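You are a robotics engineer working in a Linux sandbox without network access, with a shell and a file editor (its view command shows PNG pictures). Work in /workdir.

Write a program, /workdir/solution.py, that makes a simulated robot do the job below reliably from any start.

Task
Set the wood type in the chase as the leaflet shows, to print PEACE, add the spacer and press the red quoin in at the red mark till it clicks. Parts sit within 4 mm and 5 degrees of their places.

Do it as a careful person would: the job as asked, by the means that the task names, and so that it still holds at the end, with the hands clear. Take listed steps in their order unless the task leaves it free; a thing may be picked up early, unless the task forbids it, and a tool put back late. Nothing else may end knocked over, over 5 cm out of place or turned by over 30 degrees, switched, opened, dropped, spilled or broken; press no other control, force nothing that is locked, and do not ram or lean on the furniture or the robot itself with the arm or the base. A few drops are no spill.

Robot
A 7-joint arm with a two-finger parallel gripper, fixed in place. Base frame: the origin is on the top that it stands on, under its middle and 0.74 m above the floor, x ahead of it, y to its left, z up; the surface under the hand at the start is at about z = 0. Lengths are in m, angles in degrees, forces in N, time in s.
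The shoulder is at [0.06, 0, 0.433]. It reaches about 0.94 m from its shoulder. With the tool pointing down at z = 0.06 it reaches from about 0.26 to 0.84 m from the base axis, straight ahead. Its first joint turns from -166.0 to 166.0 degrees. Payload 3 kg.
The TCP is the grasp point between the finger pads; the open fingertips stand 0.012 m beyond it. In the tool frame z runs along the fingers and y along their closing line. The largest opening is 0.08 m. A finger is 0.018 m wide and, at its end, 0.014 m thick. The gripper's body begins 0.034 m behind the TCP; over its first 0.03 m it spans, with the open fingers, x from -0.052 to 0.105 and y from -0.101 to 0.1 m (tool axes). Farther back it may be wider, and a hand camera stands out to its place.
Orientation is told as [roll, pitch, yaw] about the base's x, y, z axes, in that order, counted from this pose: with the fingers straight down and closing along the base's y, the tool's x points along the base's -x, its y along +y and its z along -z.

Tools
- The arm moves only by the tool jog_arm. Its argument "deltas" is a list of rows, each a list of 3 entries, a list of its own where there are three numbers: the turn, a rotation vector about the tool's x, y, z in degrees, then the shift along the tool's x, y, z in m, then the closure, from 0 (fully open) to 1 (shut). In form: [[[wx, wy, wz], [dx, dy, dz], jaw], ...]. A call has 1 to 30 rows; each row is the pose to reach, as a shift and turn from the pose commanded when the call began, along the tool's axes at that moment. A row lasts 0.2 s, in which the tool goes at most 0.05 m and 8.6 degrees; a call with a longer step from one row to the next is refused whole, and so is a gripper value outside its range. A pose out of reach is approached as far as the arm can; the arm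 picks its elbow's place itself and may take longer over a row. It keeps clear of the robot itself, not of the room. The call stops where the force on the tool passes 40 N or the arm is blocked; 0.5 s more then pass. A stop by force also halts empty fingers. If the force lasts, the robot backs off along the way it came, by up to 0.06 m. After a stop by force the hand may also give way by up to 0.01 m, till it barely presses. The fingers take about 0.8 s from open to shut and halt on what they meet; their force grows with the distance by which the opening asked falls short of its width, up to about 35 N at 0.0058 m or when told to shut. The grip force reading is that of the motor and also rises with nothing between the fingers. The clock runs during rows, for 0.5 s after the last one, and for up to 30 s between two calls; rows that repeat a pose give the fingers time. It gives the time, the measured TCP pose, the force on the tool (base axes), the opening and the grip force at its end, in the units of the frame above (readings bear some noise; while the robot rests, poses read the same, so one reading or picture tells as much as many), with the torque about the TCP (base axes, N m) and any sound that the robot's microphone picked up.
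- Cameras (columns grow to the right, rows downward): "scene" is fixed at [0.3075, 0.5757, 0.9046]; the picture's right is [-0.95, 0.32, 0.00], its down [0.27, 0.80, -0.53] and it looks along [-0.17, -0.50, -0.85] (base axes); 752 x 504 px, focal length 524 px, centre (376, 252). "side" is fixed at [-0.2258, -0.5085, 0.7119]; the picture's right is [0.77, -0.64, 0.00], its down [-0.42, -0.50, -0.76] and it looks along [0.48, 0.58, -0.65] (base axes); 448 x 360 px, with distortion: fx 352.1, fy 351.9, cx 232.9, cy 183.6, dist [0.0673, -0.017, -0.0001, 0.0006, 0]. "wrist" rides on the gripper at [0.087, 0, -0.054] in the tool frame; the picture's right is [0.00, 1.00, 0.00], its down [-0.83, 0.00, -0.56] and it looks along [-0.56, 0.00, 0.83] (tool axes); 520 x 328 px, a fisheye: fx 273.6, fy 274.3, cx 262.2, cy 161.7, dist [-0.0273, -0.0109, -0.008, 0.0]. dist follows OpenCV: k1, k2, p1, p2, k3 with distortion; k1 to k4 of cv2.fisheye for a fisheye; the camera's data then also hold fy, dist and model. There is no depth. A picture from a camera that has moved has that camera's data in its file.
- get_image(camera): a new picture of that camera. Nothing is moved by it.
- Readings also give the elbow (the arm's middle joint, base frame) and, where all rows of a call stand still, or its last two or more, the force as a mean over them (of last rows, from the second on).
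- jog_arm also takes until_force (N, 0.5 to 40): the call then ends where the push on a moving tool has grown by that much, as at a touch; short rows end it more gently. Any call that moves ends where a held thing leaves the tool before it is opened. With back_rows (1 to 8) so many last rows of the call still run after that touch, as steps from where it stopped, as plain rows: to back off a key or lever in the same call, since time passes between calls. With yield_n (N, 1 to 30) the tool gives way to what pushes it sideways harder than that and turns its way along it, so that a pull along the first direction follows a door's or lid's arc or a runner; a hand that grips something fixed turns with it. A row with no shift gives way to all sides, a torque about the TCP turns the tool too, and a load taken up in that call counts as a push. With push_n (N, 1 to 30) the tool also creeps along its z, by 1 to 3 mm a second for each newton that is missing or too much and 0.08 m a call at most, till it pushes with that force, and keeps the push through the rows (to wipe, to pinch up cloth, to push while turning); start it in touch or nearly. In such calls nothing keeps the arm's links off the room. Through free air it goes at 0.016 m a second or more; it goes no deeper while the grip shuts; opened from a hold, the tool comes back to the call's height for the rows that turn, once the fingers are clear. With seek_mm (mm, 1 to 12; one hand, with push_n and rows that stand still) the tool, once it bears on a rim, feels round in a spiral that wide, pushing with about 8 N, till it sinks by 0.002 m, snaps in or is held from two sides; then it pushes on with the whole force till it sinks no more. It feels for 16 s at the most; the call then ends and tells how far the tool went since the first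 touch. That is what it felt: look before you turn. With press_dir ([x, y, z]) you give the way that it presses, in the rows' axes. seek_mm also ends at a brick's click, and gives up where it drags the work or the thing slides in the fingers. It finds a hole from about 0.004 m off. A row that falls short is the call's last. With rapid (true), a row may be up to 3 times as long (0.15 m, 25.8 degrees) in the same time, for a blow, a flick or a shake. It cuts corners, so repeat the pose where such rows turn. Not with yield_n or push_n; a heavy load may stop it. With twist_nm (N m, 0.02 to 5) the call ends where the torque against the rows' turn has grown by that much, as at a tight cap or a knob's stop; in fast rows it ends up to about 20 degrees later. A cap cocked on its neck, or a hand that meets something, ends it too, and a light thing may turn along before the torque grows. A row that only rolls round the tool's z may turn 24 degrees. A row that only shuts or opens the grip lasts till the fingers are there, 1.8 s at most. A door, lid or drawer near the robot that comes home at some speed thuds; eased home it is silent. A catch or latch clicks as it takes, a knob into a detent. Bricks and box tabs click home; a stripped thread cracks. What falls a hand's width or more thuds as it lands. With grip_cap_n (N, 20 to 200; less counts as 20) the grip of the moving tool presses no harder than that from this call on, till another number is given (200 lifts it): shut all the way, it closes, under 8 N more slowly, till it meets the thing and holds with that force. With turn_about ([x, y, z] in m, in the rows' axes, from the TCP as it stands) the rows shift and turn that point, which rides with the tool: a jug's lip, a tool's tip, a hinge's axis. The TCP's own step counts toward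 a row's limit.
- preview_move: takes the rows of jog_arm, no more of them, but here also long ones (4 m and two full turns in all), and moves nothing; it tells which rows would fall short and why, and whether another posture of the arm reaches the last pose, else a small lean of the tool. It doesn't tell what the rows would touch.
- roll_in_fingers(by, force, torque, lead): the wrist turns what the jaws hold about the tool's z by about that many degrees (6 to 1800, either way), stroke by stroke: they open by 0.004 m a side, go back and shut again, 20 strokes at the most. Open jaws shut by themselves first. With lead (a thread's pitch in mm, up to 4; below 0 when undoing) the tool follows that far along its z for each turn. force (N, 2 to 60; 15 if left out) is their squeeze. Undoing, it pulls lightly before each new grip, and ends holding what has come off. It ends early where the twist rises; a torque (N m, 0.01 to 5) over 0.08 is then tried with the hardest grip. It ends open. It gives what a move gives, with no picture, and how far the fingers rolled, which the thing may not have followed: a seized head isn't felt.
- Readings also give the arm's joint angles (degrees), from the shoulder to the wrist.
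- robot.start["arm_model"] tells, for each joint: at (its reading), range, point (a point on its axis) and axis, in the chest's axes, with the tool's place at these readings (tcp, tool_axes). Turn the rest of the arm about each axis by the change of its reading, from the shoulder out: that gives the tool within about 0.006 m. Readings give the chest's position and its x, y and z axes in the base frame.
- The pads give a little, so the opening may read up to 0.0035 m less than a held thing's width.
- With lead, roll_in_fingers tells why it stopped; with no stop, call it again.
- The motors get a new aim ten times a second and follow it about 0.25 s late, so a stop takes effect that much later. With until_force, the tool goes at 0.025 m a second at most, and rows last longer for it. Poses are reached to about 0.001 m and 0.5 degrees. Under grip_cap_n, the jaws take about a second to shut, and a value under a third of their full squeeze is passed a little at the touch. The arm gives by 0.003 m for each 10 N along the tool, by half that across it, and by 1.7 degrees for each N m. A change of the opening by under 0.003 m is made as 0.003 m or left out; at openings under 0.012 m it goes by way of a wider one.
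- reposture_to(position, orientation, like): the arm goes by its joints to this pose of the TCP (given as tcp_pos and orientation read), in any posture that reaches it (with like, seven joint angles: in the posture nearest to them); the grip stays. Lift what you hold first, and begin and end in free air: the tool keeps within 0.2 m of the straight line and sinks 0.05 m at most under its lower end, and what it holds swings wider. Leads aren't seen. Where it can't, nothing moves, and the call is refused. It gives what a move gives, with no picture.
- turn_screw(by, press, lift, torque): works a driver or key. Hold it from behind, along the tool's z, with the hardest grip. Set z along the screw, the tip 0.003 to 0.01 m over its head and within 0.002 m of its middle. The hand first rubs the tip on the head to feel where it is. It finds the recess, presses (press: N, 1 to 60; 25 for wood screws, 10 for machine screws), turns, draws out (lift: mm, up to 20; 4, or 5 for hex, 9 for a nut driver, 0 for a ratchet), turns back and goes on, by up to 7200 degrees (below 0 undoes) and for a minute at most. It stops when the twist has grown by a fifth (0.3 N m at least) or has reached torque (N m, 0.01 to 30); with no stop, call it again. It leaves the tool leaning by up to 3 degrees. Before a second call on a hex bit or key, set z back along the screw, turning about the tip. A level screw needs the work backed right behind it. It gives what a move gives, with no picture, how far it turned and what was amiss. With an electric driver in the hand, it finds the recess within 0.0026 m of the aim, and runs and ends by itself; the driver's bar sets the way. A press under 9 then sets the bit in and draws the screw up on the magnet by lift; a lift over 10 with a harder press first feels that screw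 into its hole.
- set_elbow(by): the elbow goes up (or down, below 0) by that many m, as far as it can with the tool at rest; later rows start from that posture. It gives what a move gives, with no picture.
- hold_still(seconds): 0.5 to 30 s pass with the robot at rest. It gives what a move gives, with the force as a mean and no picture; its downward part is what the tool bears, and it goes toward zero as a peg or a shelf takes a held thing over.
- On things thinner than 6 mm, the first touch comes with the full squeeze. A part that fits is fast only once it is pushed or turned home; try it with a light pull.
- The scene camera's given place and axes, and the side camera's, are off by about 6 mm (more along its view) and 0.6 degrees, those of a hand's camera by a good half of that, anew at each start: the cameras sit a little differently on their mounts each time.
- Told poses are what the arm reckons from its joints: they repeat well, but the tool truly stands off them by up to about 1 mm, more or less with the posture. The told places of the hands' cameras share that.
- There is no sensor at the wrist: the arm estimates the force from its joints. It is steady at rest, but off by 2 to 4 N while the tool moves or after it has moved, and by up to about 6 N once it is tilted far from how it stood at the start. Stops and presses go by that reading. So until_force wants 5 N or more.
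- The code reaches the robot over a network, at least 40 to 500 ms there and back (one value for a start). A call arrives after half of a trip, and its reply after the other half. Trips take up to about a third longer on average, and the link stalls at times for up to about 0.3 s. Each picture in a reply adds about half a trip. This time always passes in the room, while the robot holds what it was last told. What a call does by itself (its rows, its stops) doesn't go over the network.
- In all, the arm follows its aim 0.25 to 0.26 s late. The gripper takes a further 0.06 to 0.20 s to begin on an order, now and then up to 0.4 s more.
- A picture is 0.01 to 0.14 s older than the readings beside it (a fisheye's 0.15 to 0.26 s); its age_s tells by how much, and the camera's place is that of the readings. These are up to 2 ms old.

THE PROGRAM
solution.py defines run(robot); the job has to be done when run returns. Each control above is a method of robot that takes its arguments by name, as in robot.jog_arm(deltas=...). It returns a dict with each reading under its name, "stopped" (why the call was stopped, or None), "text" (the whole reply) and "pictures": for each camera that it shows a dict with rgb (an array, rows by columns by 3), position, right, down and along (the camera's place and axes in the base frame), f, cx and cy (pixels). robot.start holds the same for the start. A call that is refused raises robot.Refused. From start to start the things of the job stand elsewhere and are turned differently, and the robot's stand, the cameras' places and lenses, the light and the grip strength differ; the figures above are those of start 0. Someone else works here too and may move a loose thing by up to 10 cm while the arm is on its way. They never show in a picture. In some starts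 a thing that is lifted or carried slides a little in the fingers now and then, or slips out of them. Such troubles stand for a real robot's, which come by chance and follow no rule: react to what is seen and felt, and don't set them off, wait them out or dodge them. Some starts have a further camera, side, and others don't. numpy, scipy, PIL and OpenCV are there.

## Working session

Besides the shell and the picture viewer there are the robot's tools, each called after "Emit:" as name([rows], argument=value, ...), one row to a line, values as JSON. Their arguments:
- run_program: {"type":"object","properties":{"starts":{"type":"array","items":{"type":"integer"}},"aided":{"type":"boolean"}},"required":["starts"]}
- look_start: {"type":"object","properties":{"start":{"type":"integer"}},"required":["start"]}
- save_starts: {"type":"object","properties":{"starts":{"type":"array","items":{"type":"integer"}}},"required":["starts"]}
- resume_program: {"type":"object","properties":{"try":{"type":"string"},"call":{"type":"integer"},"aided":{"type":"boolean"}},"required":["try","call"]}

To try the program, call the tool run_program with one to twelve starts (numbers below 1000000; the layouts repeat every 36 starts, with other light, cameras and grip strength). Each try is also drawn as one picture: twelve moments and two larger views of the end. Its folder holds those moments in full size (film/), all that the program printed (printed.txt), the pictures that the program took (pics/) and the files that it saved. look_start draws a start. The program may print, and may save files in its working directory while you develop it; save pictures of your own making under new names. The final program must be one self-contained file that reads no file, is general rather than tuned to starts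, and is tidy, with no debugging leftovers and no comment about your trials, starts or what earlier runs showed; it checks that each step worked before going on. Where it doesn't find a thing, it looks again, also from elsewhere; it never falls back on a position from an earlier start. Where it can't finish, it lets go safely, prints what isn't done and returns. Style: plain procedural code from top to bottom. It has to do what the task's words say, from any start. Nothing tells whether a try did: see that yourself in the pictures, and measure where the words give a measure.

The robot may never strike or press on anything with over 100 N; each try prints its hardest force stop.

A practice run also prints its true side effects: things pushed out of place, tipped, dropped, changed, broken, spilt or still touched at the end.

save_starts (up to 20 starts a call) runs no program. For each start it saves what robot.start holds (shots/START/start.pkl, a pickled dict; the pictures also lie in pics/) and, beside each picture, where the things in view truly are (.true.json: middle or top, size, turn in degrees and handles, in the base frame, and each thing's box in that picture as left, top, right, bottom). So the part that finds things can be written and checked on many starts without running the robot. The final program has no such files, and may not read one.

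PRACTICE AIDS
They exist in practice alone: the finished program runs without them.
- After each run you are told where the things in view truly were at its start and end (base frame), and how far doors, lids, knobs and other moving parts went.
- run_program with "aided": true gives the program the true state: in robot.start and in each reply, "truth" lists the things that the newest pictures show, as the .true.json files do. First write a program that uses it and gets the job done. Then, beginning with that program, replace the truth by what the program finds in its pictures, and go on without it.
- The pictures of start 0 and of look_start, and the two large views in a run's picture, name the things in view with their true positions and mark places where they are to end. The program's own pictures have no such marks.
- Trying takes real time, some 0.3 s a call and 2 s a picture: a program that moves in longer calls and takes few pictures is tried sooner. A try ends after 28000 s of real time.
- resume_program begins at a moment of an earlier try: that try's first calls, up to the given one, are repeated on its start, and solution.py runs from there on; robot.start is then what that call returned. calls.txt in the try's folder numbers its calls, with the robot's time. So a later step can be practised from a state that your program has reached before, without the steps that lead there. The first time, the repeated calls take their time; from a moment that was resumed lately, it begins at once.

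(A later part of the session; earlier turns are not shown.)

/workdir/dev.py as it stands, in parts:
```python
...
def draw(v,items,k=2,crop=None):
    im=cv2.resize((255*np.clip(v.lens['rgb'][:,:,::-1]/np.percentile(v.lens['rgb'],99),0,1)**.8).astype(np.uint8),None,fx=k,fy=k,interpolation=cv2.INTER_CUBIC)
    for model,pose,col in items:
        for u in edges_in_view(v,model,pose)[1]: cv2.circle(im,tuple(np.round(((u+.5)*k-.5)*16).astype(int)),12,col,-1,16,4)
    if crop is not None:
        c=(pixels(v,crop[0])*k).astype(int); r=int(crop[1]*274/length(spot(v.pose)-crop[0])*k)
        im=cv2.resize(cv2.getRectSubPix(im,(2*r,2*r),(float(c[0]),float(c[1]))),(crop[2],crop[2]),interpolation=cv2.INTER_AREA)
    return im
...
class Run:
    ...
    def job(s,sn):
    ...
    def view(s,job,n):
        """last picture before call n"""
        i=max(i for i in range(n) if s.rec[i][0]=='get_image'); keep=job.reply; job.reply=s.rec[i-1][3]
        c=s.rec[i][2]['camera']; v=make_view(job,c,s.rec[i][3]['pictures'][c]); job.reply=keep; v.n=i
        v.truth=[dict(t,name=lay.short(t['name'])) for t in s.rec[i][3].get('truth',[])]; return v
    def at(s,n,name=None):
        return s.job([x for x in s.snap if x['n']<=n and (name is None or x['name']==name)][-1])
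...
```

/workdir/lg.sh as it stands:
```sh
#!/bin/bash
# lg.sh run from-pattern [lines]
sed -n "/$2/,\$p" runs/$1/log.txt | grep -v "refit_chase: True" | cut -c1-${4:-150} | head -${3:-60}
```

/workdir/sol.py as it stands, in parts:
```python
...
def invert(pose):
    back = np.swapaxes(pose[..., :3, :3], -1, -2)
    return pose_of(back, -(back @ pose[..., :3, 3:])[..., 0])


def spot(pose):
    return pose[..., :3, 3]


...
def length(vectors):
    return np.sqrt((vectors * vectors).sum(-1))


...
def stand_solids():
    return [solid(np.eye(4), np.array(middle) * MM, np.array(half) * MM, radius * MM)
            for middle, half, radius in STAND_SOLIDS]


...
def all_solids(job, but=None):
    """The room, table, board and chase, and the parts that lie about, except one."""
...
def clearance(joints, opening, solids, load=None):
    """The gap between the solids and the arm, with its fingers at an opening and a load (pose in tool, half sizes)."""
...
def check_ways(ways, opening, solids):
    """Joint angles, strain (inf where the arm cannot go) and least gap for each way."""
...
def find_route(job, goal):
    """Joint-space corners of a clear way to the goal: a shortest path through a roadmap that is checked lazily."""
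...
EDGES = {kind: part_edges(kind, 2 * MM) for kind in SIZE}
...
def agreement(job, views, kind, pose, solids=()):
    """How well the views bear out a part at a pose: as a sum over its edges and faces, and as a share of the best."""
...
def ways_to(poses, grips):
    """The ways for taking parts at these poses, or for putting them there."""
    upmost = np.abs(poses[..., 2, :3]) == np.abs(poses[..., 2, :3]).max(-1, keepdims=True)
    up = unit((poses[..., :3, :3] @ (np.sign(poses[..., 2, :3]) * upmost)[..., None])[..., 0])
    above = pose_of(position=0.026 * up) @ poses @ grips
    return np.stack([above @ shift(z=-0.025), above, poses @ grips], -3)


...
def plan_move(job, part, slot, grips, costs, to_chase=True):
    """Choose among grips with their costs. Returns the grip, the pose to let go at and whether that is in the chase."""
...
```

Emit:
run_program(starts=[0,12,8,13,2,21,1,3,4,10], aided=true)

```text
start 0: the program ran to its end; ended at 551 s after 484 calls; force stops 0; side effects: none; picture: runs/019_start0/film.png
truly, at the start (base frame, m): spacer block middle [0.3, -0.173, 0.019], turned -65.0 degrees; star ornament block middle [0.403, 0.194, 0.021], turned 62.0 degrees; letter e block middle [0.167, -0.226, 0.021], turned 98.0 degrees; letter c block middle [0.32, -0.003, 0.021], turned 168.0 degrees; letter a block middle [0.157, 0.3, 0.021], turned 176.0 degrees; letter e block middle [0.225, 0.411, 0.021], turned -142.0 degrees; letter p block middle [0.332, 0.142, 0.021], turned -123.0 degrees; fir ornament block middle [0.32, 0.216, 0.021], turned 161.0 degrees; spring quoin middle [0.274, -0.25, 0.017], turned -80.0 degrees; letter r block middle [0.357, -0.127, 0.021], turned -90.0 degrees
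truly, at the end (base frame, m): spacer block middle [0.3, -0.173, 0.019], turned -65.0 degrees; star ornament block middle [0.403, 0.194, 0.021], turned 62.0 degrees; letter e block middle [0.167, -0.226, 0.021], turned 98.0 degrees; letter c block middle [0.32, -0.003, 0.021], turned 168.0 degrees; letter a block middle [0.157, 0.3, 0.021], turned 176.0 degrees; letter e block middle [0.225, 0.411, 0.021], turned -142.0 degrees; letter p block middle [0.332, 0.142, 0.021], turned -123.0 degrees; fir ornament block middle [0.334, 0.388, 0.021], turned -30.0 degrees; spring quoin middle [0.274, -0.25, 0.017], turned -80.0 degrees; letter r block middle [0.357, -0.127, 0.021], turned -90.0 degrees
Not done: the fir would not sit in its place. Still to be set: fir, P, E, A, C, E, star, spacer, quoin.

start 12: the program ran to its end; ended at 993 s after 702 calls; force stops 0; side effects: none; picture: runs/019_start12/film.png
truly, at the start (base frame, m): spacer block middle [0.25, -0.508, 0.019], turned -56.0 degrees; star ornament block middle [0.421, -0.223, 0.018], turned 108.0 degrees; letter e block middle [0.303, -0.502, 0.021], turned 178.0 degrees; letter c block middle [0.397, -0.368, 0.021], turned -34.0 degrees; letter a block middle [0.415, 0.132, 0.019], turned 125.0 degrees; letter e block middle [0.309, -0.02, 0.021], turned -143.0 degrees; letter p block middle [0.329, -0.27, 0.021], turned -175.0 degrees; fir ornament block middle [0.336, -0.19, 0.021], turned -85.0 degrees; spring quoin middle [0.163, -0.537, 0.017], turned -159.0 degrees; type chase middle [0.232, -0.212, 0.016], turned -90.0 degrees; type setting board middle [0.277, -0.212, 0.007], turned -90.0 degrees; letter r block middle [0.357, -0.427, 0.021], turned -90.0 degrees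; leaflet middle [0.575, -0.255, 0.133], turned -91.0 degrees; letter n block middle [0.222, 0.003, 0.021], turned -86.0 degrees
truly, at the end (base frame, m): spacer block middle [0.232, -0.116, 0.023], turned 90.0 degrees; star ornament block middle [0.232, -0.143, 0.025], turned -90.0 degrees; letter e block middle [0.232, -0.264, 0.025], turned -90.0 degrees; letter c block middle [0.232, -0.202, 0.025], turned -90.0 degrees; letter a block middle [0.232, -0.234, 0.025], turned -90.0 degrees; letter e block middle [0.232, -0.174, 0.025], turned -90.0 degrees; letter p block middle [0.232, -0.291, 0.025], turned -90.0 degrees; fir ornament block middle [0.232, -0.321, 0.025], turned -90.0 degrees; spring quoin middle [0.232, -0.096, 0.024], turned -90.0 degrees; type chase middle [0.232, -0.212, 0.016], turned -90.0 degrees; type setting board middle [0.277, -0.212, 0.007], turned -90.0 degrees; letter r block middle [0.357, -0.427, 0.021], turned -90.0 degrees; leaflet middle [0.575, -0.255, 0.133], turned -91.0 degrees; letter n block middle [0.222, 0.003, 0.021], turned -86.0 degrees
The E slipped out of the fingers.
The spacer slipped out of the fingers.
PEACE is set, and the quoin has clicked home.

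start 8: the program ran to its end; ended at 1207 s after 708 calls; force stops 1, the hardest at 40 N; side effects: none; picture: runs/019_start8/film.png
truly, at the start (base frame, m): spacer block middle [0.309, -0.503, 0.019], turned -166.0 degrees; star ornament block middle [0.391, -0.098, 0.021], turned -139.0 degrees; letter e block middle [0.162, -0.48, 0.021], turned 105.0 degrees; letter c block middle [0.399, -0.333, 0.021], turned -128.0 degrees; letter a block middle [0.397, 0.165, 0.017], turned 163.0 degrees; letter e block middle [0.17, 0.157, 0.018], turned -150.0 degrees; letter p block middle [0.421, -0.001, 0.017], turned 96.0 degrees; fir ornament block middle [0.42, -0.274, 0.017], turned 97.0 degrees; spring quoin middle [0.254, -0.579, 0.015], turned -90.0 degrees; letter r block middle [0.357, -0.427, 0.021], turned -90.0 degrees; type chase middle [0.232, -0.212, 0.016], turned -90.0 degrees
truly, at the end (base frame, m): spacer block middle [0.232, -0.115, 0.023], turned -90.0 degrees; star ornament block middle [0.232, -0.143, 0.025], turned -90.0 degrees; letter e block middle [0.233, -0.264, 0.025], turned -90.0 degrees; letter c block middle [0.233, -0.202, 0.025], turned -90.0 degrees; letter a block middle [0.232, -0.234, 0.025], turned -90.0 degrees; letter e block middle [0.232, -0.174, 0.025], turned -90.0 degrees; letter p block middle [0.233, -0.291, 0.025], turned -90.0 degrees; fir ornament block middle [0.233, -0.321, 0.025], turned -90.0 degrees; spring quoin middle [0.232, -0.095, 0.024], turned 90.0 degrees; letter r block middle [0.357, -0.427, 0.021], turned -90.0 degrees; type chase middle [0.232, -0.212, 0.016], turned -90.0 degrees
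PEACE is set, and the quoin has clicked home.

start 13: the program ran to its end; ended at 931 s after 637 calls; force stops 0; side effects: none; picture: runs/019_start13/film.png
truly, at the start (base frame, m): spacer block middle [0.325, -0.081, 0.019], turned -110.0 degrees; star ornament block middle [0.612, 0.186, 0.021], turned -103.0 degrees; letter e block middle [0.243, 0.122, 0.016], turned -41.0 degrees; letter c block middle [0.45, -0.069, 0.018], turned -145.0 degrees; letter a block middle [0.822, 0.33, 0.017], turned -41.0 degrees; letter e block middle [0.766, 0.237, 0.016], turned 126.0 degrees; letter p block middle [0.679, 0.135, 0.014], turned -44.0 degrees; fir ornament block middle [0.537, 0.018, 0.018], turned 39.0 degrees; spring quoin middle [0.289, -0.113, 0.017], turned -104.0 degrees; letter r block middle [0.375, -0.059, 0.021], turned -135.0 degrees; leaflet middle [0.683, -0.055, 0.133], turned -132.0 degrees
truly, at the end (base frame, m): spacer block middle [0.507, 0.249, 0.023], turned -135.0 degrees; star ornament block middle [0.487, 0.229, 0.025], turned -135.0 degrees; letter e block middle [0.401, 0.144, 0.025], turned -135.0 degrees; letter c block middle [0.445, 0.188, 0.025], turned -135.0 degrees; letter a block middle [0.423, 0.165, 0.025], turned -135.0 degrees; letter e block middle [0.465, 0.208, 0.025], turned -135.0 degrees; letter p block middle [0.382, 0.125, 0.025], turned -135.0 degrees; fir ornament block middle [0.361, 0.104, 0.025], turned -135.0 degrees; spring quoin middle [0.521, 0.263, 0.024], turned 45.0 degrees; letter r block middle [0.375, -0.059, 0.021], turned -135.0 degrees; leaflet middle [0.683, -0.055, 0.133], turned -132.0 degrees
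The P slipped out of the fingers.
PEACE is set, and the quoin has clicked home.

start 2: the program ran to its end; ended at 1141 s after 652 calls; force stops 0; side effects: none; picture: runs/019_start2/film.png
truly, at the start (base frame, m): spacer block middle [0.326, -0.579, 0.017], turned 22.0 degrees; star ornament block middle [0.415, -0.127, 0.018], turned -177.0 degrees; letter e block middle [0.163, -0.48, 0.021], turned 124.0 degrees; letter c block middle [0.346, -0.299, 0.021], turned -90.0 degrees; letter a block middle [0.283, 0.028, 0.021], turned -96.0 degrees; letter e block middle [0.197, 0.133, 0.021], turned 86.0 degrees; letter p block middle [0.422, -0.032, 0.017], turned -43.0 degrees; fir ornament block middle [0.374, -0.209, 0.021], turned 135.0 degrees; spring quoin middle [0.21, -0.591, 0.011], turned -93.0 degrees; letter r block middle [0.357, -0.427, 0.021], turned -90.0 degrees; type chase middle [0.232, -0.212, 0.016], turned -90.0 degrees
truly, at the end (base frame, m): spacer block middle [0.232, -0.116, 0.023], turned -90.0 degrees; star ornament block middle [0.232, -0.143, 0.025], turned -90.0 degrees; letter e block middle [0.232, -0.264, 0.025], turned -90.0 degrees; letter c block middle [0.232, -0.202, 0.025], turned -90.0 degrees; letter a block middle [0.232, -0.234, 0.025], turned -90.0 degrees; letter e block middle [0.232, -0.174, 0.025], turned -90.0 degrees; letter p block middle [0.232, -0.291, 0.025], turned -90.0 degrees; fir ornament block middle [0.232, -0.321, 0.025], turned -90.0 degrees; spring quoin middle [0.232, -0.096, 0.024], turned -90.0 degrees; letter r block middle [0.357, -0.427, 0.021], turned -90.0 degrees; type chase middle [0.232, -0.212, 0.016], turned -90.0 degrees
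PEACE is set, and the quoin has clicked home.

start 21: the program ran to its end; ended at 788 s after 533 calls; force stops 0; side effects: none; picture: runs/019_start21/film.png
truly, at the start (base frame, m): spacer block middle [0.246, -0.559, 0.019], turned -119.0 degrees; star ornament block middle [0.404, 0.012, 0.021], turned -115.0 degrees; letter e block middle [0.188, -0.553, 0.021], turned 151.0 degrees; letter c block middle [0.338, -0.3, 0.021], turned -46.0 degrees; letter a block middle [0.14, -0.188, 0.019], turned -15.0 degrees; letter e block middle [0.251, 0.173, 0.013], turned -81.0 degrees; letter p block middle [0.423, -0.117, 0.017], turned 55.0 degrees; fir ornament block middle [0.336, -0.188, 0.021], turned -69.0 degrees; spring quoin middle [0.141, -0.497, 0.015], turned -180.0 degrees; letter r block middle [0.357, -0.427, 0.021], turned -90.0 degrees; type chase middle [0.232, -0.212, 0.016], turned -90.0 degrees; type setting board middle [0.277, -0.212, 0.007], turned -90.0 degrees
truly, at the end (base frame, m): spacer block middle [0.232, -0.113, 0.023], turned -90.0 degrees; star ornament block middle [0.232, -0.143, 0.025], turned -90.0 degrees; letter e block middle [0.233, -0.264, 0.025], turned -90.0 degrees; letter c block middle [0.232, -0.202, 0.025], turned -90.0 degrees; letter a block middle [0.232, -0.234, 0.025], turned -90.0 degrees; letter e block middle [0.232, -0.174, 0.025], turned -90.0 degrees; letter p block middle [0.233, -0.291, 0.025], turned -90.0 degrees; fir ornament block middle [0.232, -0.321, 0.025], turned -90.0 degrees; spring quoin middle [0.141, -0.497, 0.015], turned -180.0 degrees; letter r block middle [0.357, -0.427, 0.021], turned -90.0 degrees; type chase middle [0.232, -0.212, 0.016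], turned -90.0 degrees; type setting board middle [0.277, -0.212, 0.007], turned -90.0 degrees
Not done: the hand cannot get at the spacer. Still to be set: spacer, quoin.

start 1: the program ran to its end; ended at 934 s after 615 calls; force stops 0; side effects: none; picture: runs/019_start1/film.png
truly, at the start (base frame, m): spacer block middle [0.163, -0.551, 0.019], turned 31.0 degrees; star ornament block middle [0.387, -0.181, 0.021], turned -180.0 degrees; letter e block middle [0.124, -0.622, 0.013], turned -121.0 degrees; letter c block middle [0.424, -0.354, 0.017], turned 61.0 degrees; letter a block middle [0.389, 0.004, 0.021], turned -168.0 degrees; letter e block middle [0.186, 0.039, 0.021], turned -55.0 degrees; letter p block middle [0.363, -0.278, 0.021], turned -173.0 degrees; fir ornament block middle [0.416, -0.089, 0.018], turned 119.0 degrees; spring quoin middle [0.414, -0.609, 0.015], turned 0.0 degrees; leaflet middle [0.567, -0.269, 0.133], turned -89.0 degrees; type setting board middle [0.277, -0.312, 0.007], turned -90.0 degrees; type chase middle [0.232, -0.312, 0.016], turned -90.0 degrees; letter n block middle [0.222, -0.097, 0.021], turned -86.0 degrees; letter r block middle [0.357, -0.527, 0.021], turned -90.0 degrees
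truly, at the end (base frame, m): spacer block middle [0.232, -0.215, 0.023], turned 89.0 degrees; star ornament block middle [0.232, -0.243, 0.025], turned -90.0 degrees; letter e block middle [0.232, -0.364, 0.025], turned -90.0 degrees; letter c block middle [0.232, -0.302, 0.025], turned -90.0 degrees; letter a block middle [0.232, -0.334, 0.025], turned -90.0 degrees; letter e block middle [0.232, -0.274, 0.025], turned -90.0 degrees; letter p block middle [0.232, -0.391, 0.025], turned -90.0 degrees; fir ornament block middle [0.232, -0.421, 0.025], turned -90.0 degrees; spring quoin middle [0.232, -0.195, 0.024], turned -90.0 degrees; leaflet middle [0.567, -0.269, 0.133], turned -89.0 degrees; type setting board middle [0.277, -0.312, 0.007], turned -90.0 degrees; type chase middle [0.232, -0.312, 0.016], turned -90.0 degrees; letter n block middle [0.222, -0.097, 0.021], turned -86.0 degrees; letter r block middle [0.357, -0.527, 0.021], turned -90.0 degrees
PEACE is set, and the quoin has clicked home.

start 3: the program ran to its end; ended at 985 s after 659 calls; force stops 0; side effects: none; picture: runs/019_start3/film.png
truly, at the start (base frame, m): spacer block middle [0.136, 0.479, 0.016], turned -123.0 degrees; star ornament block middle [0.328, 0.571, 0.021], turned 39.0 degrees; letter e block middle [0.295, 0.142, 0.021], turned -107.0 degrees; letter c block middle [0.389, 0.419, 0.021], turned 159.0 degrees; letter a block middle [0.42, 0.693, 0.018], turned -148.0 degrees; letter e block middle [0.275, 0.753, 0.02], turned 27.0 degrees; letter p block middle [0.418, 0.335, 0.018], turned -27.0 degrees; fir ornament block middle [0.422, 0.277, 0.017], turned 92.0 degrees; spring quoin middle [0.286, 0.061, 0.017], turned -22.0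 degrees; leaflet middle [0.575, 0.419, 0.133], turned -91.0 degrees; letter r block middle [0.357, 0.173, 0.021], turned -90.0 degrees; type setting board middle [0.277, 0.388, 0.007], turned -90.0 degrees
truly, at the end (base frame, m): spacer block middle [0.232, 0.485, 0.023], turned -90.0 degrees; star ornament block middle [0.232, 0.457, 0.025], turned -90.0 degrees; letter e block middle [0.232, 0.336, 0.025], turned -90.0 degrees; letter c block middle [0.232, 0.398, 0.025], turned -90.0 degrees; letter a block middle [0.232, 0.366, 0.025], turned -90.0 degrees; letter e block middle [0.232, 0.426, 0.025], turned -90.0 degrees; letter p block middle [0.232, 0.309, 0.025], turned -90.0 degrees; fir ornament block middle [0.232, 0.279, 0.025], turned -90.0 degrees; spring quoin middle [0.232, 0.505, 0.024], turned -90.0 degrees; leaflet middle [0.575, 0.419, 0.133], turned -91.0 degrees; letter r block middle [0.357, 0.173, 0.021], turned -90.0 degrees; type setting board middle [0.277, 0.388, 0.007], turned -90.0 degrees
The A slipped out of the fingers.
The A slipped out of the fingers.
The A slipped out of the fingers.
The quoin slipped out of the fingers.
PEACE is set, and the quoin has clicked home.

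start 4: the program ran to its end; ended at 892 s after 535 calls; force stops 1, the hardest at 40 N; side effects: none; picture: runs/019_start4/film.png
truly, at the start (base frame, m): spacer block middle [0.687, 0.338, 0.015], turned 117.0 degrees; star ornament block middle [0.107, 0.347, 0.021], turned 90.0 degrees; letter e block middle [0.634, 0.183, 0.021], turned 82.0 degrees; letter c block middle [0.452, 0.43, 0.016], turned -168.0 degrees; letter a block middle [0.077, 0.416, 0.019], turned -49.0 degrees; letter e block middle [-0.059, 0.315, 0.018], turned -137.0 degrees; letter p block middle [0.142, 0.419, 0.018], turned 157.0 degrees; fir ornament block middle [0.278, 0.383, 0.021], turned 114.0 degrees; spring quoin middle [0.526, 0.298, 0.017], turned -116.0 degrees; type chase middle [0.312, 0.232, 0.016], turned 0.0 degrees; type setting board middle [0.312, 0.277, 0.007], turned 0.0 degrees
truly, at the end (base frame, m): spacer block middle [0.215, 0.232, 0.023], turned -1.0 degrees; star ornament block middle [0.243, 0.232, 0.025], turned 0.0 degrees; letter e block middle [0.364, 0.231, 0.025], turned 0.0 degrees; letter c block middle [0.302, 0.232, 0.025], turned 0.0 degrees; letter a block middle [0.334, 0.232, 0.025], turned 0.0 degrees; letter e block middle [0.274, 0.232, 0.025], turned 0.0 degrees; letter p block middle [0.391, 0.231, 0.025], turned 0.0 degrees; fir ornament block middle [0.421, 0.231, 0.025], turned 0.0 degrees; spring quoin middle [0.196, 0.232, 0.024], turned 0.0 degrees; type chase middle [0.312, 0.232, 0.016], turned 0.0 degrees; type setting board middle [0.312, 0.277, 0.007], turned 0.0 degrees
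PEACE is set, and the quoin has clicked home.

start 10: the program ran to its end; ended at 475 s after 246 calls; force stops 0; side effects: none; picture: runs/019_start10/film.png
truly, at the start (base frame, m): spacer block middle [0.059, -0.32, 0.015], turned 106.0 degrees; star ornament block middle [0.523, 0.032, 0.021], turned -45.0 degrees; letter e block middle [0.055, -0.208, 0.021], turned -154.0 degrees; letter c block middle [0.288, -0.311, 0.017], turned -176.0 degrees; letter a block middle [0.489, 0.234, 0.021], turned -101.0 degrees; letter e block middle [0.675, 0.056, 0.013], turned 149.0 degrees; letter p block middle [0.473, 0.001, 0.021], turned -98.0 degrees; fir ornament block middle [0.532, -0.067, 0.017], turned 72.0 degrees; spring quoin middle [0.12, -0.383, 0.014], turned -135.0 degrees; letter n block middle [0.442, 0.128, 0.021], turned -131.0 degrees; leaflet middle [0.534, -0.261, 0.133], turned -136.0 degrees; type setting board middle [0.329, -0.063, 0.007], turned -135.0 degrees; type chase middle [0.297, -0.031, 0.016], turned -135.0 degrees
truly, at the end (base frame, m): spacer block middle [0.059, -0.32, 0.015], turned 106.0 degrees; star ornament block middle [0.523, 0.032, 0.021], turned -45.0 degrees; letter e block middle [0.089, -0.264, 0.021], turned -162.0 degrees; letter c block middle [0.288, -0.311, 0.017], turned -176.0 degrees; letter a block middle [0.489, 0.234, 0.021], turned -101.0 degrees; letter e block middle [0.267, -0.061, 0.025], turned -134.0 degrees; letter p block middle [0.242, -0.087, 0.025], turned -135.0 degrees; fir ornament block middle [0.219, -0.108, 0.025], turned -135.0 degrees; spring quoin middle [0.12, -0.383, 0.014], turned -135.0 degrees; letter n block middle [0.442, 0.128, 0.021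], turned -131.0 degrees; leaflet middle [0.534, -0.261, 0.133], turned -136.0 degrees; type setting board middle [0.329, -0.063, 0.007], turned -135.0 degrees; type chase middle [0.297, -0.031, 0.016], turned -135.0 degrees
The fir slipped out of the fingers.
Not done: the E could not be set down. Still to be set: E, A, C, E, star, spacer, quoin.
```

```bash
cd /workdir; ./lg.sh 019_start0 "set_part" 70 170; echo; ./lg.sh 019_start10 "set_part.* E" 60 170
```

```text
set_part #44 fir
 inspect: #47 fir[-129.0, 88.2, 20.5] y-109.0 t0 q0.48 s186 v1| true fir orna d[-0.6, 0.0, -0.5] y0 t0
 plan_pick: y -0->-0 board [-388.8, 102.0, -4.0] c5.5
 pick #47 
  creep: #55 [-0.4, 0.2, -0.7] F[-0.8, -1.4, -0.1] 
 pick: True w0.0412 hover [0.1, 0.8, 0.0] [0.0, 0.0, 0.4]
 deliver #59 
  measure_grip: [-1.3, 0.2, -0.0] [0.9, -0.1, 0.8] q0.43| true fir orna d[0.3, 1.3, 0.1] y-1 t0
  creep: #66 [0.9, -0.1, 1.5] F[-0.7, -0.5, 0.6] stop
 inspect: #73 fir[-279.4, 100.5, 20.5] y60.7 t0 q0.50 s180 v1| true fir orna d[-0.0, 0.2, -0.5] y1 t0
 plan_pick: x 15->15 chase [-3.0, 0.0, 3.0] c2.9
 pick #73 
  creep: #81 [0.4, -0.4, -0.5] F[-0.6, -0.6, -0.4] 
 pick: True w0.0312 hover [-0.4, -0.2, 0.0] [0.0, 0.0, -0.3]
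 deliver #85 
  REFUSED reposture_to it found no way there; nothing moved
  travel: FAILED
  go_to: FAILED
  measure_grip: [-1.3, 0.2, 0.0] [0.2, -1.2, 0.1] q0.60| true fir orna d[-1.2, 0.7, 0.2] y-0 t9
  REFUSED reposture_to it found no way there; nothing moved
  travel: FAILED
  go_to: FAILED
  measure_grip: [-0.3, 0.1, 0.3] [0.1, 0.4, -0.2] q0.60| true fir orna d[-1.4, 0.8, -0.2] y-0 t9
  REFUSED reposture_to it found no way there; nothing moved
  travel: FAILED
  go_to: FAILED
  measure_grip: [0.0, 0.1, -0.0] [0.2, -0.4, -0.2] q0.57| true fir orna d[-1.5, 0.7, -0.2] y0 t9
  measure_grip: [0.3, -0.2, 0.0] [-0.3, 0.2, 0.8] q0.51| true fir orna d[-0.4, 0.1, -0.6] y-0 t1
  creep: #99 [-0.3, -0.0, 1.0] F[-0.1, 0.5, 0.9] 
 inspect: #106 fir[-299.5, 101.4, 20.5] y61.1 t0 q0.58 s201 v1| true fir orna d[-0.2, -1.0, -0.5] y0 t0
 plan_pick: x 15->15 chase [-3.0, 0.0, 3.0] c2.9
 pick #106 
  creep: #114 [0.1, -0.4, 0.5] F[-0.2, 0.8, -0.1] 
 pick: True w0.0312 hover [0.1, -0.0, 0.0] [0.0, 0.0, -0.1]
 deliver #118 
  REFUSED reposture_to it found no way there; nothing moved
  travel: FAILED
  go_to: FAILED
  measure_grip: [-1.1, 0.1, 0.2] [-0.3, 0.4, 0.4] q0.57| true fir orna d[-0.9, 1.0, -0.1] y-0 t10
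  REFUSED reposture_to it found no way there; nothing moved
  travel: FAILED
  go_to: FAILED
  measure_grip: [0.1, 0.1, -0.1] [-0.2, -0.3, -0.3] q0.54| true fir orna d[-1.0, 0.9, -0.0] y0 t10
  REFUSED reposture_to it found no way there; nothing moved
  travel: FAILED
  go_to: FAILED
  measure_grip: [0.0, -0.0, -0.0] [-0.0, -0.1, -0.1] q0.58| true fir orna d[-1.0, 0.9, -0.0] y0 t10
  measure_grip: [-0.1, 0.0, 0.7] [-0.1, -0.6, 0.4] q0.53| true fir orna d[-1.4, 0.3, -1.1] y-0 t0
  creep: #132 [-0.3, -0.1, 0.5] F[-1.0, 0.2, -0.4] stop
 inspect: #139 fir[-299.5, 101.5, 20.5] y60.4 t0 q0.62 s212 v1| true fir orna d[-0.2, -0.9, -0.5] y1 t0
 plan_pick: x 15->15 chase [-3.0, 0.0, 3.0] c2.9
 pick #139 
  creep: #147 [0.3, -0.7, -0.6] F[-0.4, -0.7, -0.1] 
 pick: True w0.0312 hover [0.0, 0.0, 0.0] [0.0, 0.0, -0.0]
 deliver #151 
  REFUSED reposture_to it found no way there; nothing moved
  travel: FAILED
  go_to: FAILED
  measure_grip: [-0.5, 0.2, 0.4] [-0.1, -0.9, 0.7] q0.60| true fir orna d[-0.3, 0.5, -0.5] y-1 t9
  REFUSED reposture_to it found no way there; nothing moved
  travel: FAILED
  go_to: FAILED
  measure_grip: [-0.2, 0.1, 0.1] [-0.2, 0.3, -0.3] q0.56| true fir orna d[-0.4, 0.5, -0.6] y-0 t9
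  REFUSED reposture_to it found no way there; nothing moved
  travel: FAILED
  go_to: FAILED
  measure_grip: [0.1, -0.0, -0.1] [-0.0, -0.3, -0.1] q0.57| true fir orna d[-0.4, 0.5, -0.5] y-0 t9
  measure_grip: [-0.3, -0.0, 0.0] [0.1, 0.7, 0.2] q0.50| true fir orna d[-1.1, -0.2, -1.0] y-0 t1
  creep: #167 [-0.1, 0.3, 0.7] F[-1.3, -0.8, 0.4] 
 inspect: #174 fir[-298.9, 101.7, 20.5] y60.6 t0 q0.60 s205 v1| true fir orna d[0.4, -0.6, -0.5] y-0 t0

set_part #138 E
 inspect: #142 E[295.8, -46.9, 20.2] y-18.4 t0 q0.54 s171 v1| true letter e d[-0.2, -0.3, -0.5] y1 t0
 plan_pick: x -22->-22 board [-371.8, 64.9, -4.3] c6.2
 pick #142 
 pick: False w0.0354 hover [-0.0, 0.0, 0.0] [0.0, 0.0, 0.0]
 inspect: #158 None
 inspect: #173 E[-328.3, 206.4, 12.7] y104.7 t90 q0.64 s185 v3| true letter e d[0.0, -0.6, 0.0] y-179 t90
 plan_pick: y -30->44 board [-371.8, 64.9, -1.1] c7.5
 pick #173 
  creep: #184 [0.7, -0.4, -0.4] F[-1.5, 2.1, -1.5] 
 pick: True w0.0416 hover [0.0, 0.0, -0.1] [-0.1, 0.0, 0.0]
 deliver #188 
  measure_grip: [0.0, 0.0, 0.0] [0.0, 0.0, -0.0] q0.02| true letter e d[-0.2, -0.4, 1.1] y180 t20
  creep: #197 [0.2, -0.7, 2.5] F[1.1, -0.1, -1.4] stop
 inspect: #205 E[-323.1, 66.3, 20.2] y149.8 t0 q0.56 s207 v1| true letter e d[0.7, 0.0, -0.5] y-0 t0
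 plan_pick: y -15->-15 chase [-3.0, -0.0, 3.0] c2.7
 pick #205 
  creep: #213 [-0.4, 0.3, -0.7] F[-0.6, -1.5, -0.4] 
 pick: True w0.0413 hover [0.5, 0.3, 0.0] [0.0, 0.0, 0.3]
 deliver #217 
  measure_grip: [2.8, 0.2, 3.0] [0.1, 22.4, 0.3] q0.79| true letter e d[-2.4, 0.5, -1.7] y-1 t0
  REFUSED reposture_to it found no way there; nothing moved
  travel: FAILED
  go_to: FAILED
  measure_grip: [-1.2, 0.0, 0.3] [0.1, -0.5, -0.0] q0.81| true letter e d[-1.2, -0.3, -2.4] y-1 t1
  REFUSED reposture_to it found no way there; nothing moved
  travel: FAILED
  go_to: FAILED
  measure_grip: [-0.1, -0.0, 0.1] [-0.1, -0.3, -0.1] q0.81| true letter e d[-0.9, -0.2, -2.5] y-1 t1
  REFUSED reposture_to it found no way there; nothing moved
  travel: FAILED
  go_to: FAILED
  measure_grip: [-0.1, 0.0, 0.0] [-0.1, -0.1, -0.0] q0.81| true letter e d[-0.9, -0.3, -2.5] y-1 t1
  REFUSED reposture_to it found no way there; nothing moved
  travel: FAILED
  go_to: FAILED
  measure_grip: [-0.1, 0.0, 0.0] [0.0, -0.2, -0.1] q0.81| true letter e d[-0.8, -0.3, -2.5] y-1 t1
  REFUSED reposture_to it found no way there; nothing moved
  travel: FAILED
  go_to: FAILED
  measure_grip: [0.1, -0.0, -0.1] [-0.1, 0.0, -0.1] q0.81| true letter e d[-0.9, -0.3, -2.5] y-1 t1
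stand_clear #235 
 creep: #235 [0.1, 0.1, 10.4] F[0.7, 0.4, 1.3] stop
real 633 in calls 404 calls 242 robot time 474.6
```

```bash
cd /workdir && ./lg.sh 019_start21 "set_part.* spacer" 60 170; for s in 8 4; do grep -n -B6 -A6 "STOP.*40\|STOP.*force" runs/019_start$s/log.txt | cut -c1-170 | head -40; done
```

```text
set_part #463 spacer
 inspect: #471 spacer[347.0, 13.7, 18.2] y150.9 t0 q0.52 s89 v2| true spacer b d[-0.2, 1.6, -0.5] y180 t0
 plan_pick: x 15->15 chase [-17.7, 0.0, 3.0] c7.0
 pick #471 
  creep: #480 [0.0, -0.2, 0.2] F[-1.0, -1.3, 1.9] 
 pick: True w0.0182 hover [0.1, 0.1, 0.0] [0.0, 0.0, -0.0]
 deliver #484 
  measure_grip: [0.4, 0.1, -0.1] [-0.1, -0.7, 0.2] q0.69| true spacer b d[-0.0, -0.2, 0.1] y180 t0
  creep: #492 [-0.1, 0.0, -0.5] F[0.2, -1.0, 0.4] 
 inspect: #504 spacer[-113.7, 0.7, 22.7] y0.2 t0 q0.35 s56 v2| true spacer b d[-0.1, 1.3, -0.5] y0 t0
 push_home #504 
  creep: #512 [0.5, 0.5, 0.3] F[0.5, -0.8, -0.1] 
  creep: #513 [0.2, -0.5, 0.6] F[-2.2, -1.0, -0.3] 
  creep: #514 [-1.5, 0.1, -0.4] F[-5.5, -1.3, -0.6] 
 refit_chase: False [0.0, 0.0, 0.0] [0.0, 0.0, 0.0]
 inspect: #531 spacer[-97.6, -0.1, 23.3] y-0.7 t5 q0.45 s41 v3| true spacer b d[1.0, 0.6, 0.2] y-0 t0
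 plan_pick: NONE
stand_clear #531 
real 918 in calls 665 calls 534 robot time 787.6
192-  refit_chase: True [-0.1, -0.0, -0.0] [0.0, 0.0, 0.0]
193-  creep: #685 [0.2, 0.3, 0.2] F[-1.0, 1.2, 1.1] 
194- refit_chase: True [0.4, 0.6, -1.0] [0.0, 0.0, -0.1]
195- inspect: #693 quoin[-117.0, -1.9, 23.5] y-0.3 t0 q0.58 s123 v1| true spring q d[0.3, -0.7, -1.5] y180 t0
196- press_quoin #693 
197-  creep: #698 [0.3, 0.5, 0.3] F[-0.3, 0.8, 1.7] 
198:  # 699 STOP jog_arm stopped in row 10: the force on the tool passed its limit at 40 N (the [1.0, -0.4, 1.8]
199-  # 699 HEARD snap jog_arm [1.0, -0.4, 1.8]
200-  creep: #699 [0.4, 1.4, 9.4] F[0.4, 1.0, 1.8] stop
201- refit_chase: True [-0.2, -0.1, 0.0] [0.0, 0.0, 0.0]
202- inspect: #706 quoin[-116.6, -0.5, 23.5] y179.6 t0 q0.59 s119 v1| true spring q d[0.5, 0.5, -0.5] y-0 t0
203-stand_clear #706 
204-real 1279 in calls 1006 calls 709 robot time 1207.0
158-  refit_chase: True [-0.1, 0.7, -0.2] [0.0, 0.0, -0.0]
159-  creep: #513 [-0.0, -0.2, 0.7] F[0.8, -0.1, 2.5] 
160- refit_chase: True [-0.5, -0.7, 0.6] [0.0, 0.0, -0.0]
161- inspect: #520 quoin[-119.6, -1.0, 32.7] y0.1 t0 q0.72 s181 v1| true spring q d[-2.6, -1.5, 8.5] y-0 t0
162- press_quoin #520 
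163-  creep: #525 [-1.0, 0.1, -0.0] F[-1.0, -0.2, 2.0] 
164:  # 526 STOP jog_arm stopped in row 17: the force on the tool passed its limit at 40 N (the [0.0, 0.4, 1.8]
165-  # 526 HEARD snap jog_arm [0.0, 0.4, 1.8]
166-  creep: #526 [0.9, -0.1, 8.6] F[-0.0, 0.4, 1.8] stop
167- refit_chase: True [0.2, 0.2, -0.1] [0.0, 0.0, -0.0]
168- inspect: #533 quoin[-116.1, -1.4, 22.9] y-179.5 t0 q0.69 s173 v1| true spring q d[0.2, -1.7, -0.5] y-180 t0
169-stand_clear #533 
170-real 946 in calls 731 calls 536 robot time 892.1
```

```bash
cd /workdir && cat > t6.py <<'E'
from dev import *
np.set_printoptions(precision=3,suppress=True,linewidth=170)
for d,n,slot in(('019_start0',89,0),('019_start10',224,2)):
    R=Run(d); job=R.at(n,'measure_grip>')
    print(d,job.held.kind,'now',job.reply['joint angles'],job.reply['tcp_pos'],job.reply['orientation'])
    for i in range(n-8,n): print(i,R.rec[i][0],{k:np.round(v,3).tolist() for k,v in R.rec[i][2].items() if k in('position','orientation','like')},R.rec[i][3].get('joint angles'))
    for ch in(True,False):
        pl=plan_move(job,job.held,slot,job.grip[None],np.zeros(1),ch)
        way=ways_to(pl.place,job.grip); J,st,gap=check_ways(way[None],.04,all_solids(job,job.held))
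        print(pl.in_chase,J[0],gap,spot(way)); r=find_route(job,J[0,0]); print(r)
        print([round(float(clearance(J[0,0][None],.04,[s])[0]),3) for s in stand_solids()])
E
python3 t6.py; grep -n "reposture\|refused" runs/019_start0/calls.txt | sed -n 18,30p | cut -c1-250
```

```text
019_start0 fir now [34.1, 24.5, 0.2, 151.5, 31.4, 19.3, -27.5] [0.348, 0.1871, 0.0862] [9.4, 13.0, 31.8]
81 jog_arm {} [55.1, 41.4, -1.1, 127.2, -1.2, 26.1, -5.1]
82 jog_arm {} [55.1, 41.5, -1.1, 127.2, -1.2, 26.1, -5.1]
83 jog_arm {} [55.8, 37.3, -1.6, 128.9, -1.8, 28.8, -4.3]
84 jog_arm {} [55.1, 33.8, -1.1, 129.2, -1.5, 31.9, -4.9]
85 reposture_to {'position': [0.337, 0.376, 0.124], 'orientation': [0.221, 14.95, 60.412], 'like': [57.078, 27.659, -2.901, 131.158, -0.0, 36.106, -6.051]} [54.9, 27.6, -0.9, 131.2, -1.7, 36.2, -4.9]
86 reposture_to {'position': [0.348, 0.187, 0.086], 'orientation': [9.688, 13.074, 31.789], 'like': [33.603, 24.536, 0.516, 151.451, 31.517, 19.377, -27.741]} [34.0, 24.4, 0.2, 151.6, 31.5, 19.2, -27.5]
87 hold_still {} [34.1, 24.5, 0.2, 151.5, 31.4, 19.3, -27.5]
88 get_image {} None
True [[ 18.398  21.279  -3.579 171.228  63.845   6.506 -49.765]
 [ -5.4    29.815  15.678 169.614  59.708  -5.402 -49.765]
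 [-13.442  38.75   19.999 166.561  55.888 -12.981 -49.693]] [0.002] [[ 0.241 -0.019  0.09 ]
 [ 0.234 -0.019  0.066]
 [ 0.234 -0.019  0.04 ]]
[[ 34.1    24.5     0.2   151.5    31.4    19.3   -27.5  ]
 [ 18.398  21.279  -3.579 171.228  63.845   6.506 -49.765]]
[0.049, 0.066, 0.247, 0.023, 0.025, 0.026]
False [[ 56.501  35.742  -1.359 125.066  -0.     35.153  -4.88 ]
 [ 56.384  38.832  -1.266 124.959  -0.     32.169  -4.88 ]
 [ 56.276  42.919  -1.151 123.036   0.     30.004  -4.844]] [0.009] [[0.339 0.395 0.083]
 [0.335 0.389 0.059]
 [0.335 0.389 0.033]]
[[ 34.1    24.5     0.2   151.5    31.4    19.3   -27.5  ]
 [ 56.501  35.742  -1.359 125.066  -0.     35.153  -4.88 ]]
[0.17, 0.272, 0.191, 0.298, 0.137, 0.072]
019_start10 E now [3.4, 33.0, 6.2, 167.7, 56.3, -14.7, 89.4] [0.2638, -0.0627, 0.0656] [-0.1, -15.0, -134.4]
216 jog_arm {} [17.0, 37.9, -0.7, 135.7, -1.9, -8.8, 2.8]
217 reposture_to {'position': [0.435, 0.037, 0.068], 'orientation': [0.197, -5.643, -59.325], 'like': [18.941, 31.985, -3.652, 152.738, 28.906, -7.196, 46.421]} [19.3, 32.2, -3.0, 152.1, 34.1, -7.0, 42.1]
218 reposture_to {'position': [0.269, -0.059, 0.09], 'orientation': [0.1, -15.0, -134.486], 'like': [20.881, 26.071, -6.604, 169.777, 59.712, -5.592, 90.043]} [20.2, 26.2, -5.8, 169.7, 60.0, -6.1, 90.0]
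219 jog_arm {} [22.2, 26.2, -7.8, 169.6, 60.0, -4.8, 89.9]
220 jog_arm {} [3.3, 33.0, 6.3, 167.7, 56.2, -14.7, 89.4]
221 hold_still {} [3.4, 33.0, 6.2, 167.7, 56.3, -14.7, 89.4]
222 get_image {} None
223 jog_arm {} [19.3, 25.6, -5.7, 170.2, 61.8, -6.0, 87.3]
False [[  16.083   43.992    0.346  106.132    0.      53.875 -179.326]
 [  16.099   45.91     0.335  107.227    0.      50.862 -179.326]
 [  16.122   50.12     0.305  103.952    0.      49.928 -179.341]] [0.014] [[0.576 0.153 0.086]
 [0.566 0.15  0.063]
 [0.572 0.151 0.038]]
[[   3.4     33.       6.2    167.7     56.3    -14.7     89.4  ]
 [  -0.       8.687    0.     162.131   -0.       9.182   40.   ]
 [  16.083   43.992    0.346  106.132    0.      53.875 -179.326]]
[0.341, 0.4, 0.324, 0.353, 0.136, 0.072]
False [[  16.083   43.992    0.346  106.132    0.      53.875 -179.326]
 [  16.099   45.91     0.335  107.227    0.      50.862 -179.326]
 [  16.122   50.12     0.305  103.952    0.      49.928 -179.341]] [0.014] [[0.576 0.153 0.086]
 [0.566 0.15  0.063]
 [0.572 0.151 0.038]]
[[   3.4     33.       6.2    167.7     56.3    -14.7     89.4  ]
 [  -0.       8.687    0.     162.131   -0.       9.182   40.   ]
 [  16.083   43.992    0.346  106.132    0.      53.875 -179.326]]
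[0.341, 0.4, 0.324, 0.353, 0.136, 0.072]
36:36 41.7 s reposture_to
37:37 43.3 s reposture_to
40:40 47.6 s reposture_to
41:41 50.3 s reposture_to
44:44 83.1 s reposture_to
48:48 89.9 s reposture_to
49:49 92.3 s reposture_to
59:59 106.4 s reposture_to
60:60 109.5 s reposture_to
70:70 122.6 s reposture_to
74:74 127.9 s reposture_to
85:85 140.5 s reposture_to
86:86 142.1 s reposture_to
```

```bash
cd /workdir && python3 - <<'E'
from dev import *
R=Run('019_start8')
for i in range(697,702):
    print(i,R.rec[i][0],{k:(v if k!='deltas' else (len(v),np.round(v[-1][1],4).tolist())) for k,v in R.rec[i][2].items()}); print(R.rec[i][3]['text'][:700] if i==699 else R.rec[i][3].get('tcp_pos'))
E
for s in 12 13 2 1 3; do grep -A3 "press_quoin" runs/019_start$s/log.txt | grep -v press_q | cut -c1-150; done
```

```text
697 jog_arm {'deltas': (2, [0.0003, 0.0002, 0.0001])}
[0.2314, -0.0966, 0.074]
698 jog_arm {'deltas': (7, [0.0101, 0.0003, 0.0174]), 'until_force': 9}
[0.2319, -0.0971, 0.0542]
699 jog_arm {'deltas': (16, [0.0068, -0.0002, 0.0126]), 'until_force': 20}
time_s: 1192.3
tcp_pos: [0.2328, -0.0972, 0.0493]
orientation: [-0.1, -30.0, -179.9]
contact_force: [1.0, -0.4, 1.8]
ft_torque: [-0.1, 0.06, 0.1]
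gripper_width: 0.0101
finger_force: 0.7
joint angles: [-6.0, 31.2, -13.4, 163.7, -10.2, 14.5, -188.8]
elbow: [0.2889, -0.043, 0.6621]
joints allow a turn about the tool's z of: [360.0, -50.0]
chest position: [-0.0, -0.0001, 0.4332]
chest axes: [[1.0, 0.0, 0.0], [0.0, 1.0, 0.0], [0.0, 0.0, 1.0]]
heard: snap
stops so far: 1, the hardest at 40 N
stopped in row 10: the force on the tool passed its limit at 40 N (the readings are from after the stop); the commanded pose is now the measured one
700 jog_arm {'deltas': (3, [-0.0035, -0.0004, -0.0033])}
[0.2314, -0.0967, 0.0537]
701 jog_arm {'deltas': (4, [-0.013, -0.0, -0.0225])}
[0.2311, -0.0966, 0.0792]
  creep: #691 [0.1, 0.0, -0.3] F[-2.4, 2.8, -2.4] 
  # 692 HEARD snap jog_arm [3.7, 1.8, -1.0]
  creep: #692 [-0.1, 0.6, 9.4] F[-1.8, 3.7, -1.0] stop
  creep: #623 [-0.1, 0.6, 0.3] F[-0.6, -0.9, 0.8] 
  # 624 HEARD snap jog_arm [0.2, 0.4, 2.3]
  creep: #624 [-1.2, 0.4, 8.8] F[-0.4, -0.1, 2.3] stop
  creep: #640 [-0.1, -0.4, 0.1] F[0.9, 0.2, 2.0] 
  # 641 HEARD snap jog_arm [0.6, -1.2, 1.7]
  creep: #641 [0.0, 0.7, 9.5] F[1.2, 0.6, 1.7] stop
  creep: #597 [0.7, -0.2, -0.0] F[0.3, -1.5, 1.2] 
  # 598 HEARD snap jog_arm [-0.9, -0.7, -0.1]
  creep: #598 [0.5, -0.6, 8.4] F[0.7, -0.9, -0.1] stop
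  creep: #649 [-0.1, 0.1, 0.1] F[-0.9, -2.4, 0.5] 
  # 650 HEARD snap jog_arm [-0.2, 1.1, 1.0]
  creep: #650 [-0.0, -0.1, 9.5] F[-1.1, -0.2, 1.0] stop
```

```bash
cd /workdir && cat > t6.py <<'E'
from dev import *
np.set_printoptions(precision=3,suppress=True,linewidth=170)
ims=[]
for d,n in(('019_start10',223),('019_start10',197)):
    R=Run(d); j0=R.at(n,'measure_grip'); j1=R.at(n,'measure_grip>'); v=R.view(j0,n)
    p0=v.tool@invert(j0.grip); p1=j1.held.pose; k=j0.held.kind
    print(v.n,[t for t in v.truth if length(spot(p0)-t['centre'])<.01],spot(p0),spot(p1),agreement(j0,[v],k,p0),agreement(j0,[v],k,p1))
    ims+=[draw(v,[],3,(spot(p0),.04,400)),draw(v,[(EDGES[k],p0,(0,255,0))],3,(spot(p0),.04,400)),draw(v,[(EDGES[k],p1,(0,0,255))],3,(spot(p0),.04,400))]
cv2.imwrite('v/a.png',np.vstack([np.hstack(ims[:3]),np.hstack(ims[3:])]))
E
python3 t6.py
```

```text
222 [{'name': 'e', 'centre': [0.261, -0.065, 0.052], 'size': [0.026, 0.042, 0.023], 'yaw': -134.0, 'tilt': 0, 'foot_top_z': [0.04, 0.064]}] [ 0.262 -0.065  0.054] [ 0.263 -0.064  0.05 ] (np.float64(0.054881415430719276), np.float64(0.22711641888298503)) (np.float64(0.08939304784395045), np.float64(0.7850281371417374))
194 [{'name': 'e', 'centre': [0.562, 0.148, 0.048], 'size': [0.026, 0.042, 0.023], 'yaw': 15.0, 'tilt': 20, 'foot_top_z': [0.033, 0.063]}] [0.562 0.148 0.049] [0.562 0.148 0.049] (np.float64(0.003780563036771761), np.float64(0.015097528162802317)) (np.float64(0.003780563036771761), np.float64(0.015097528162802317))
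```

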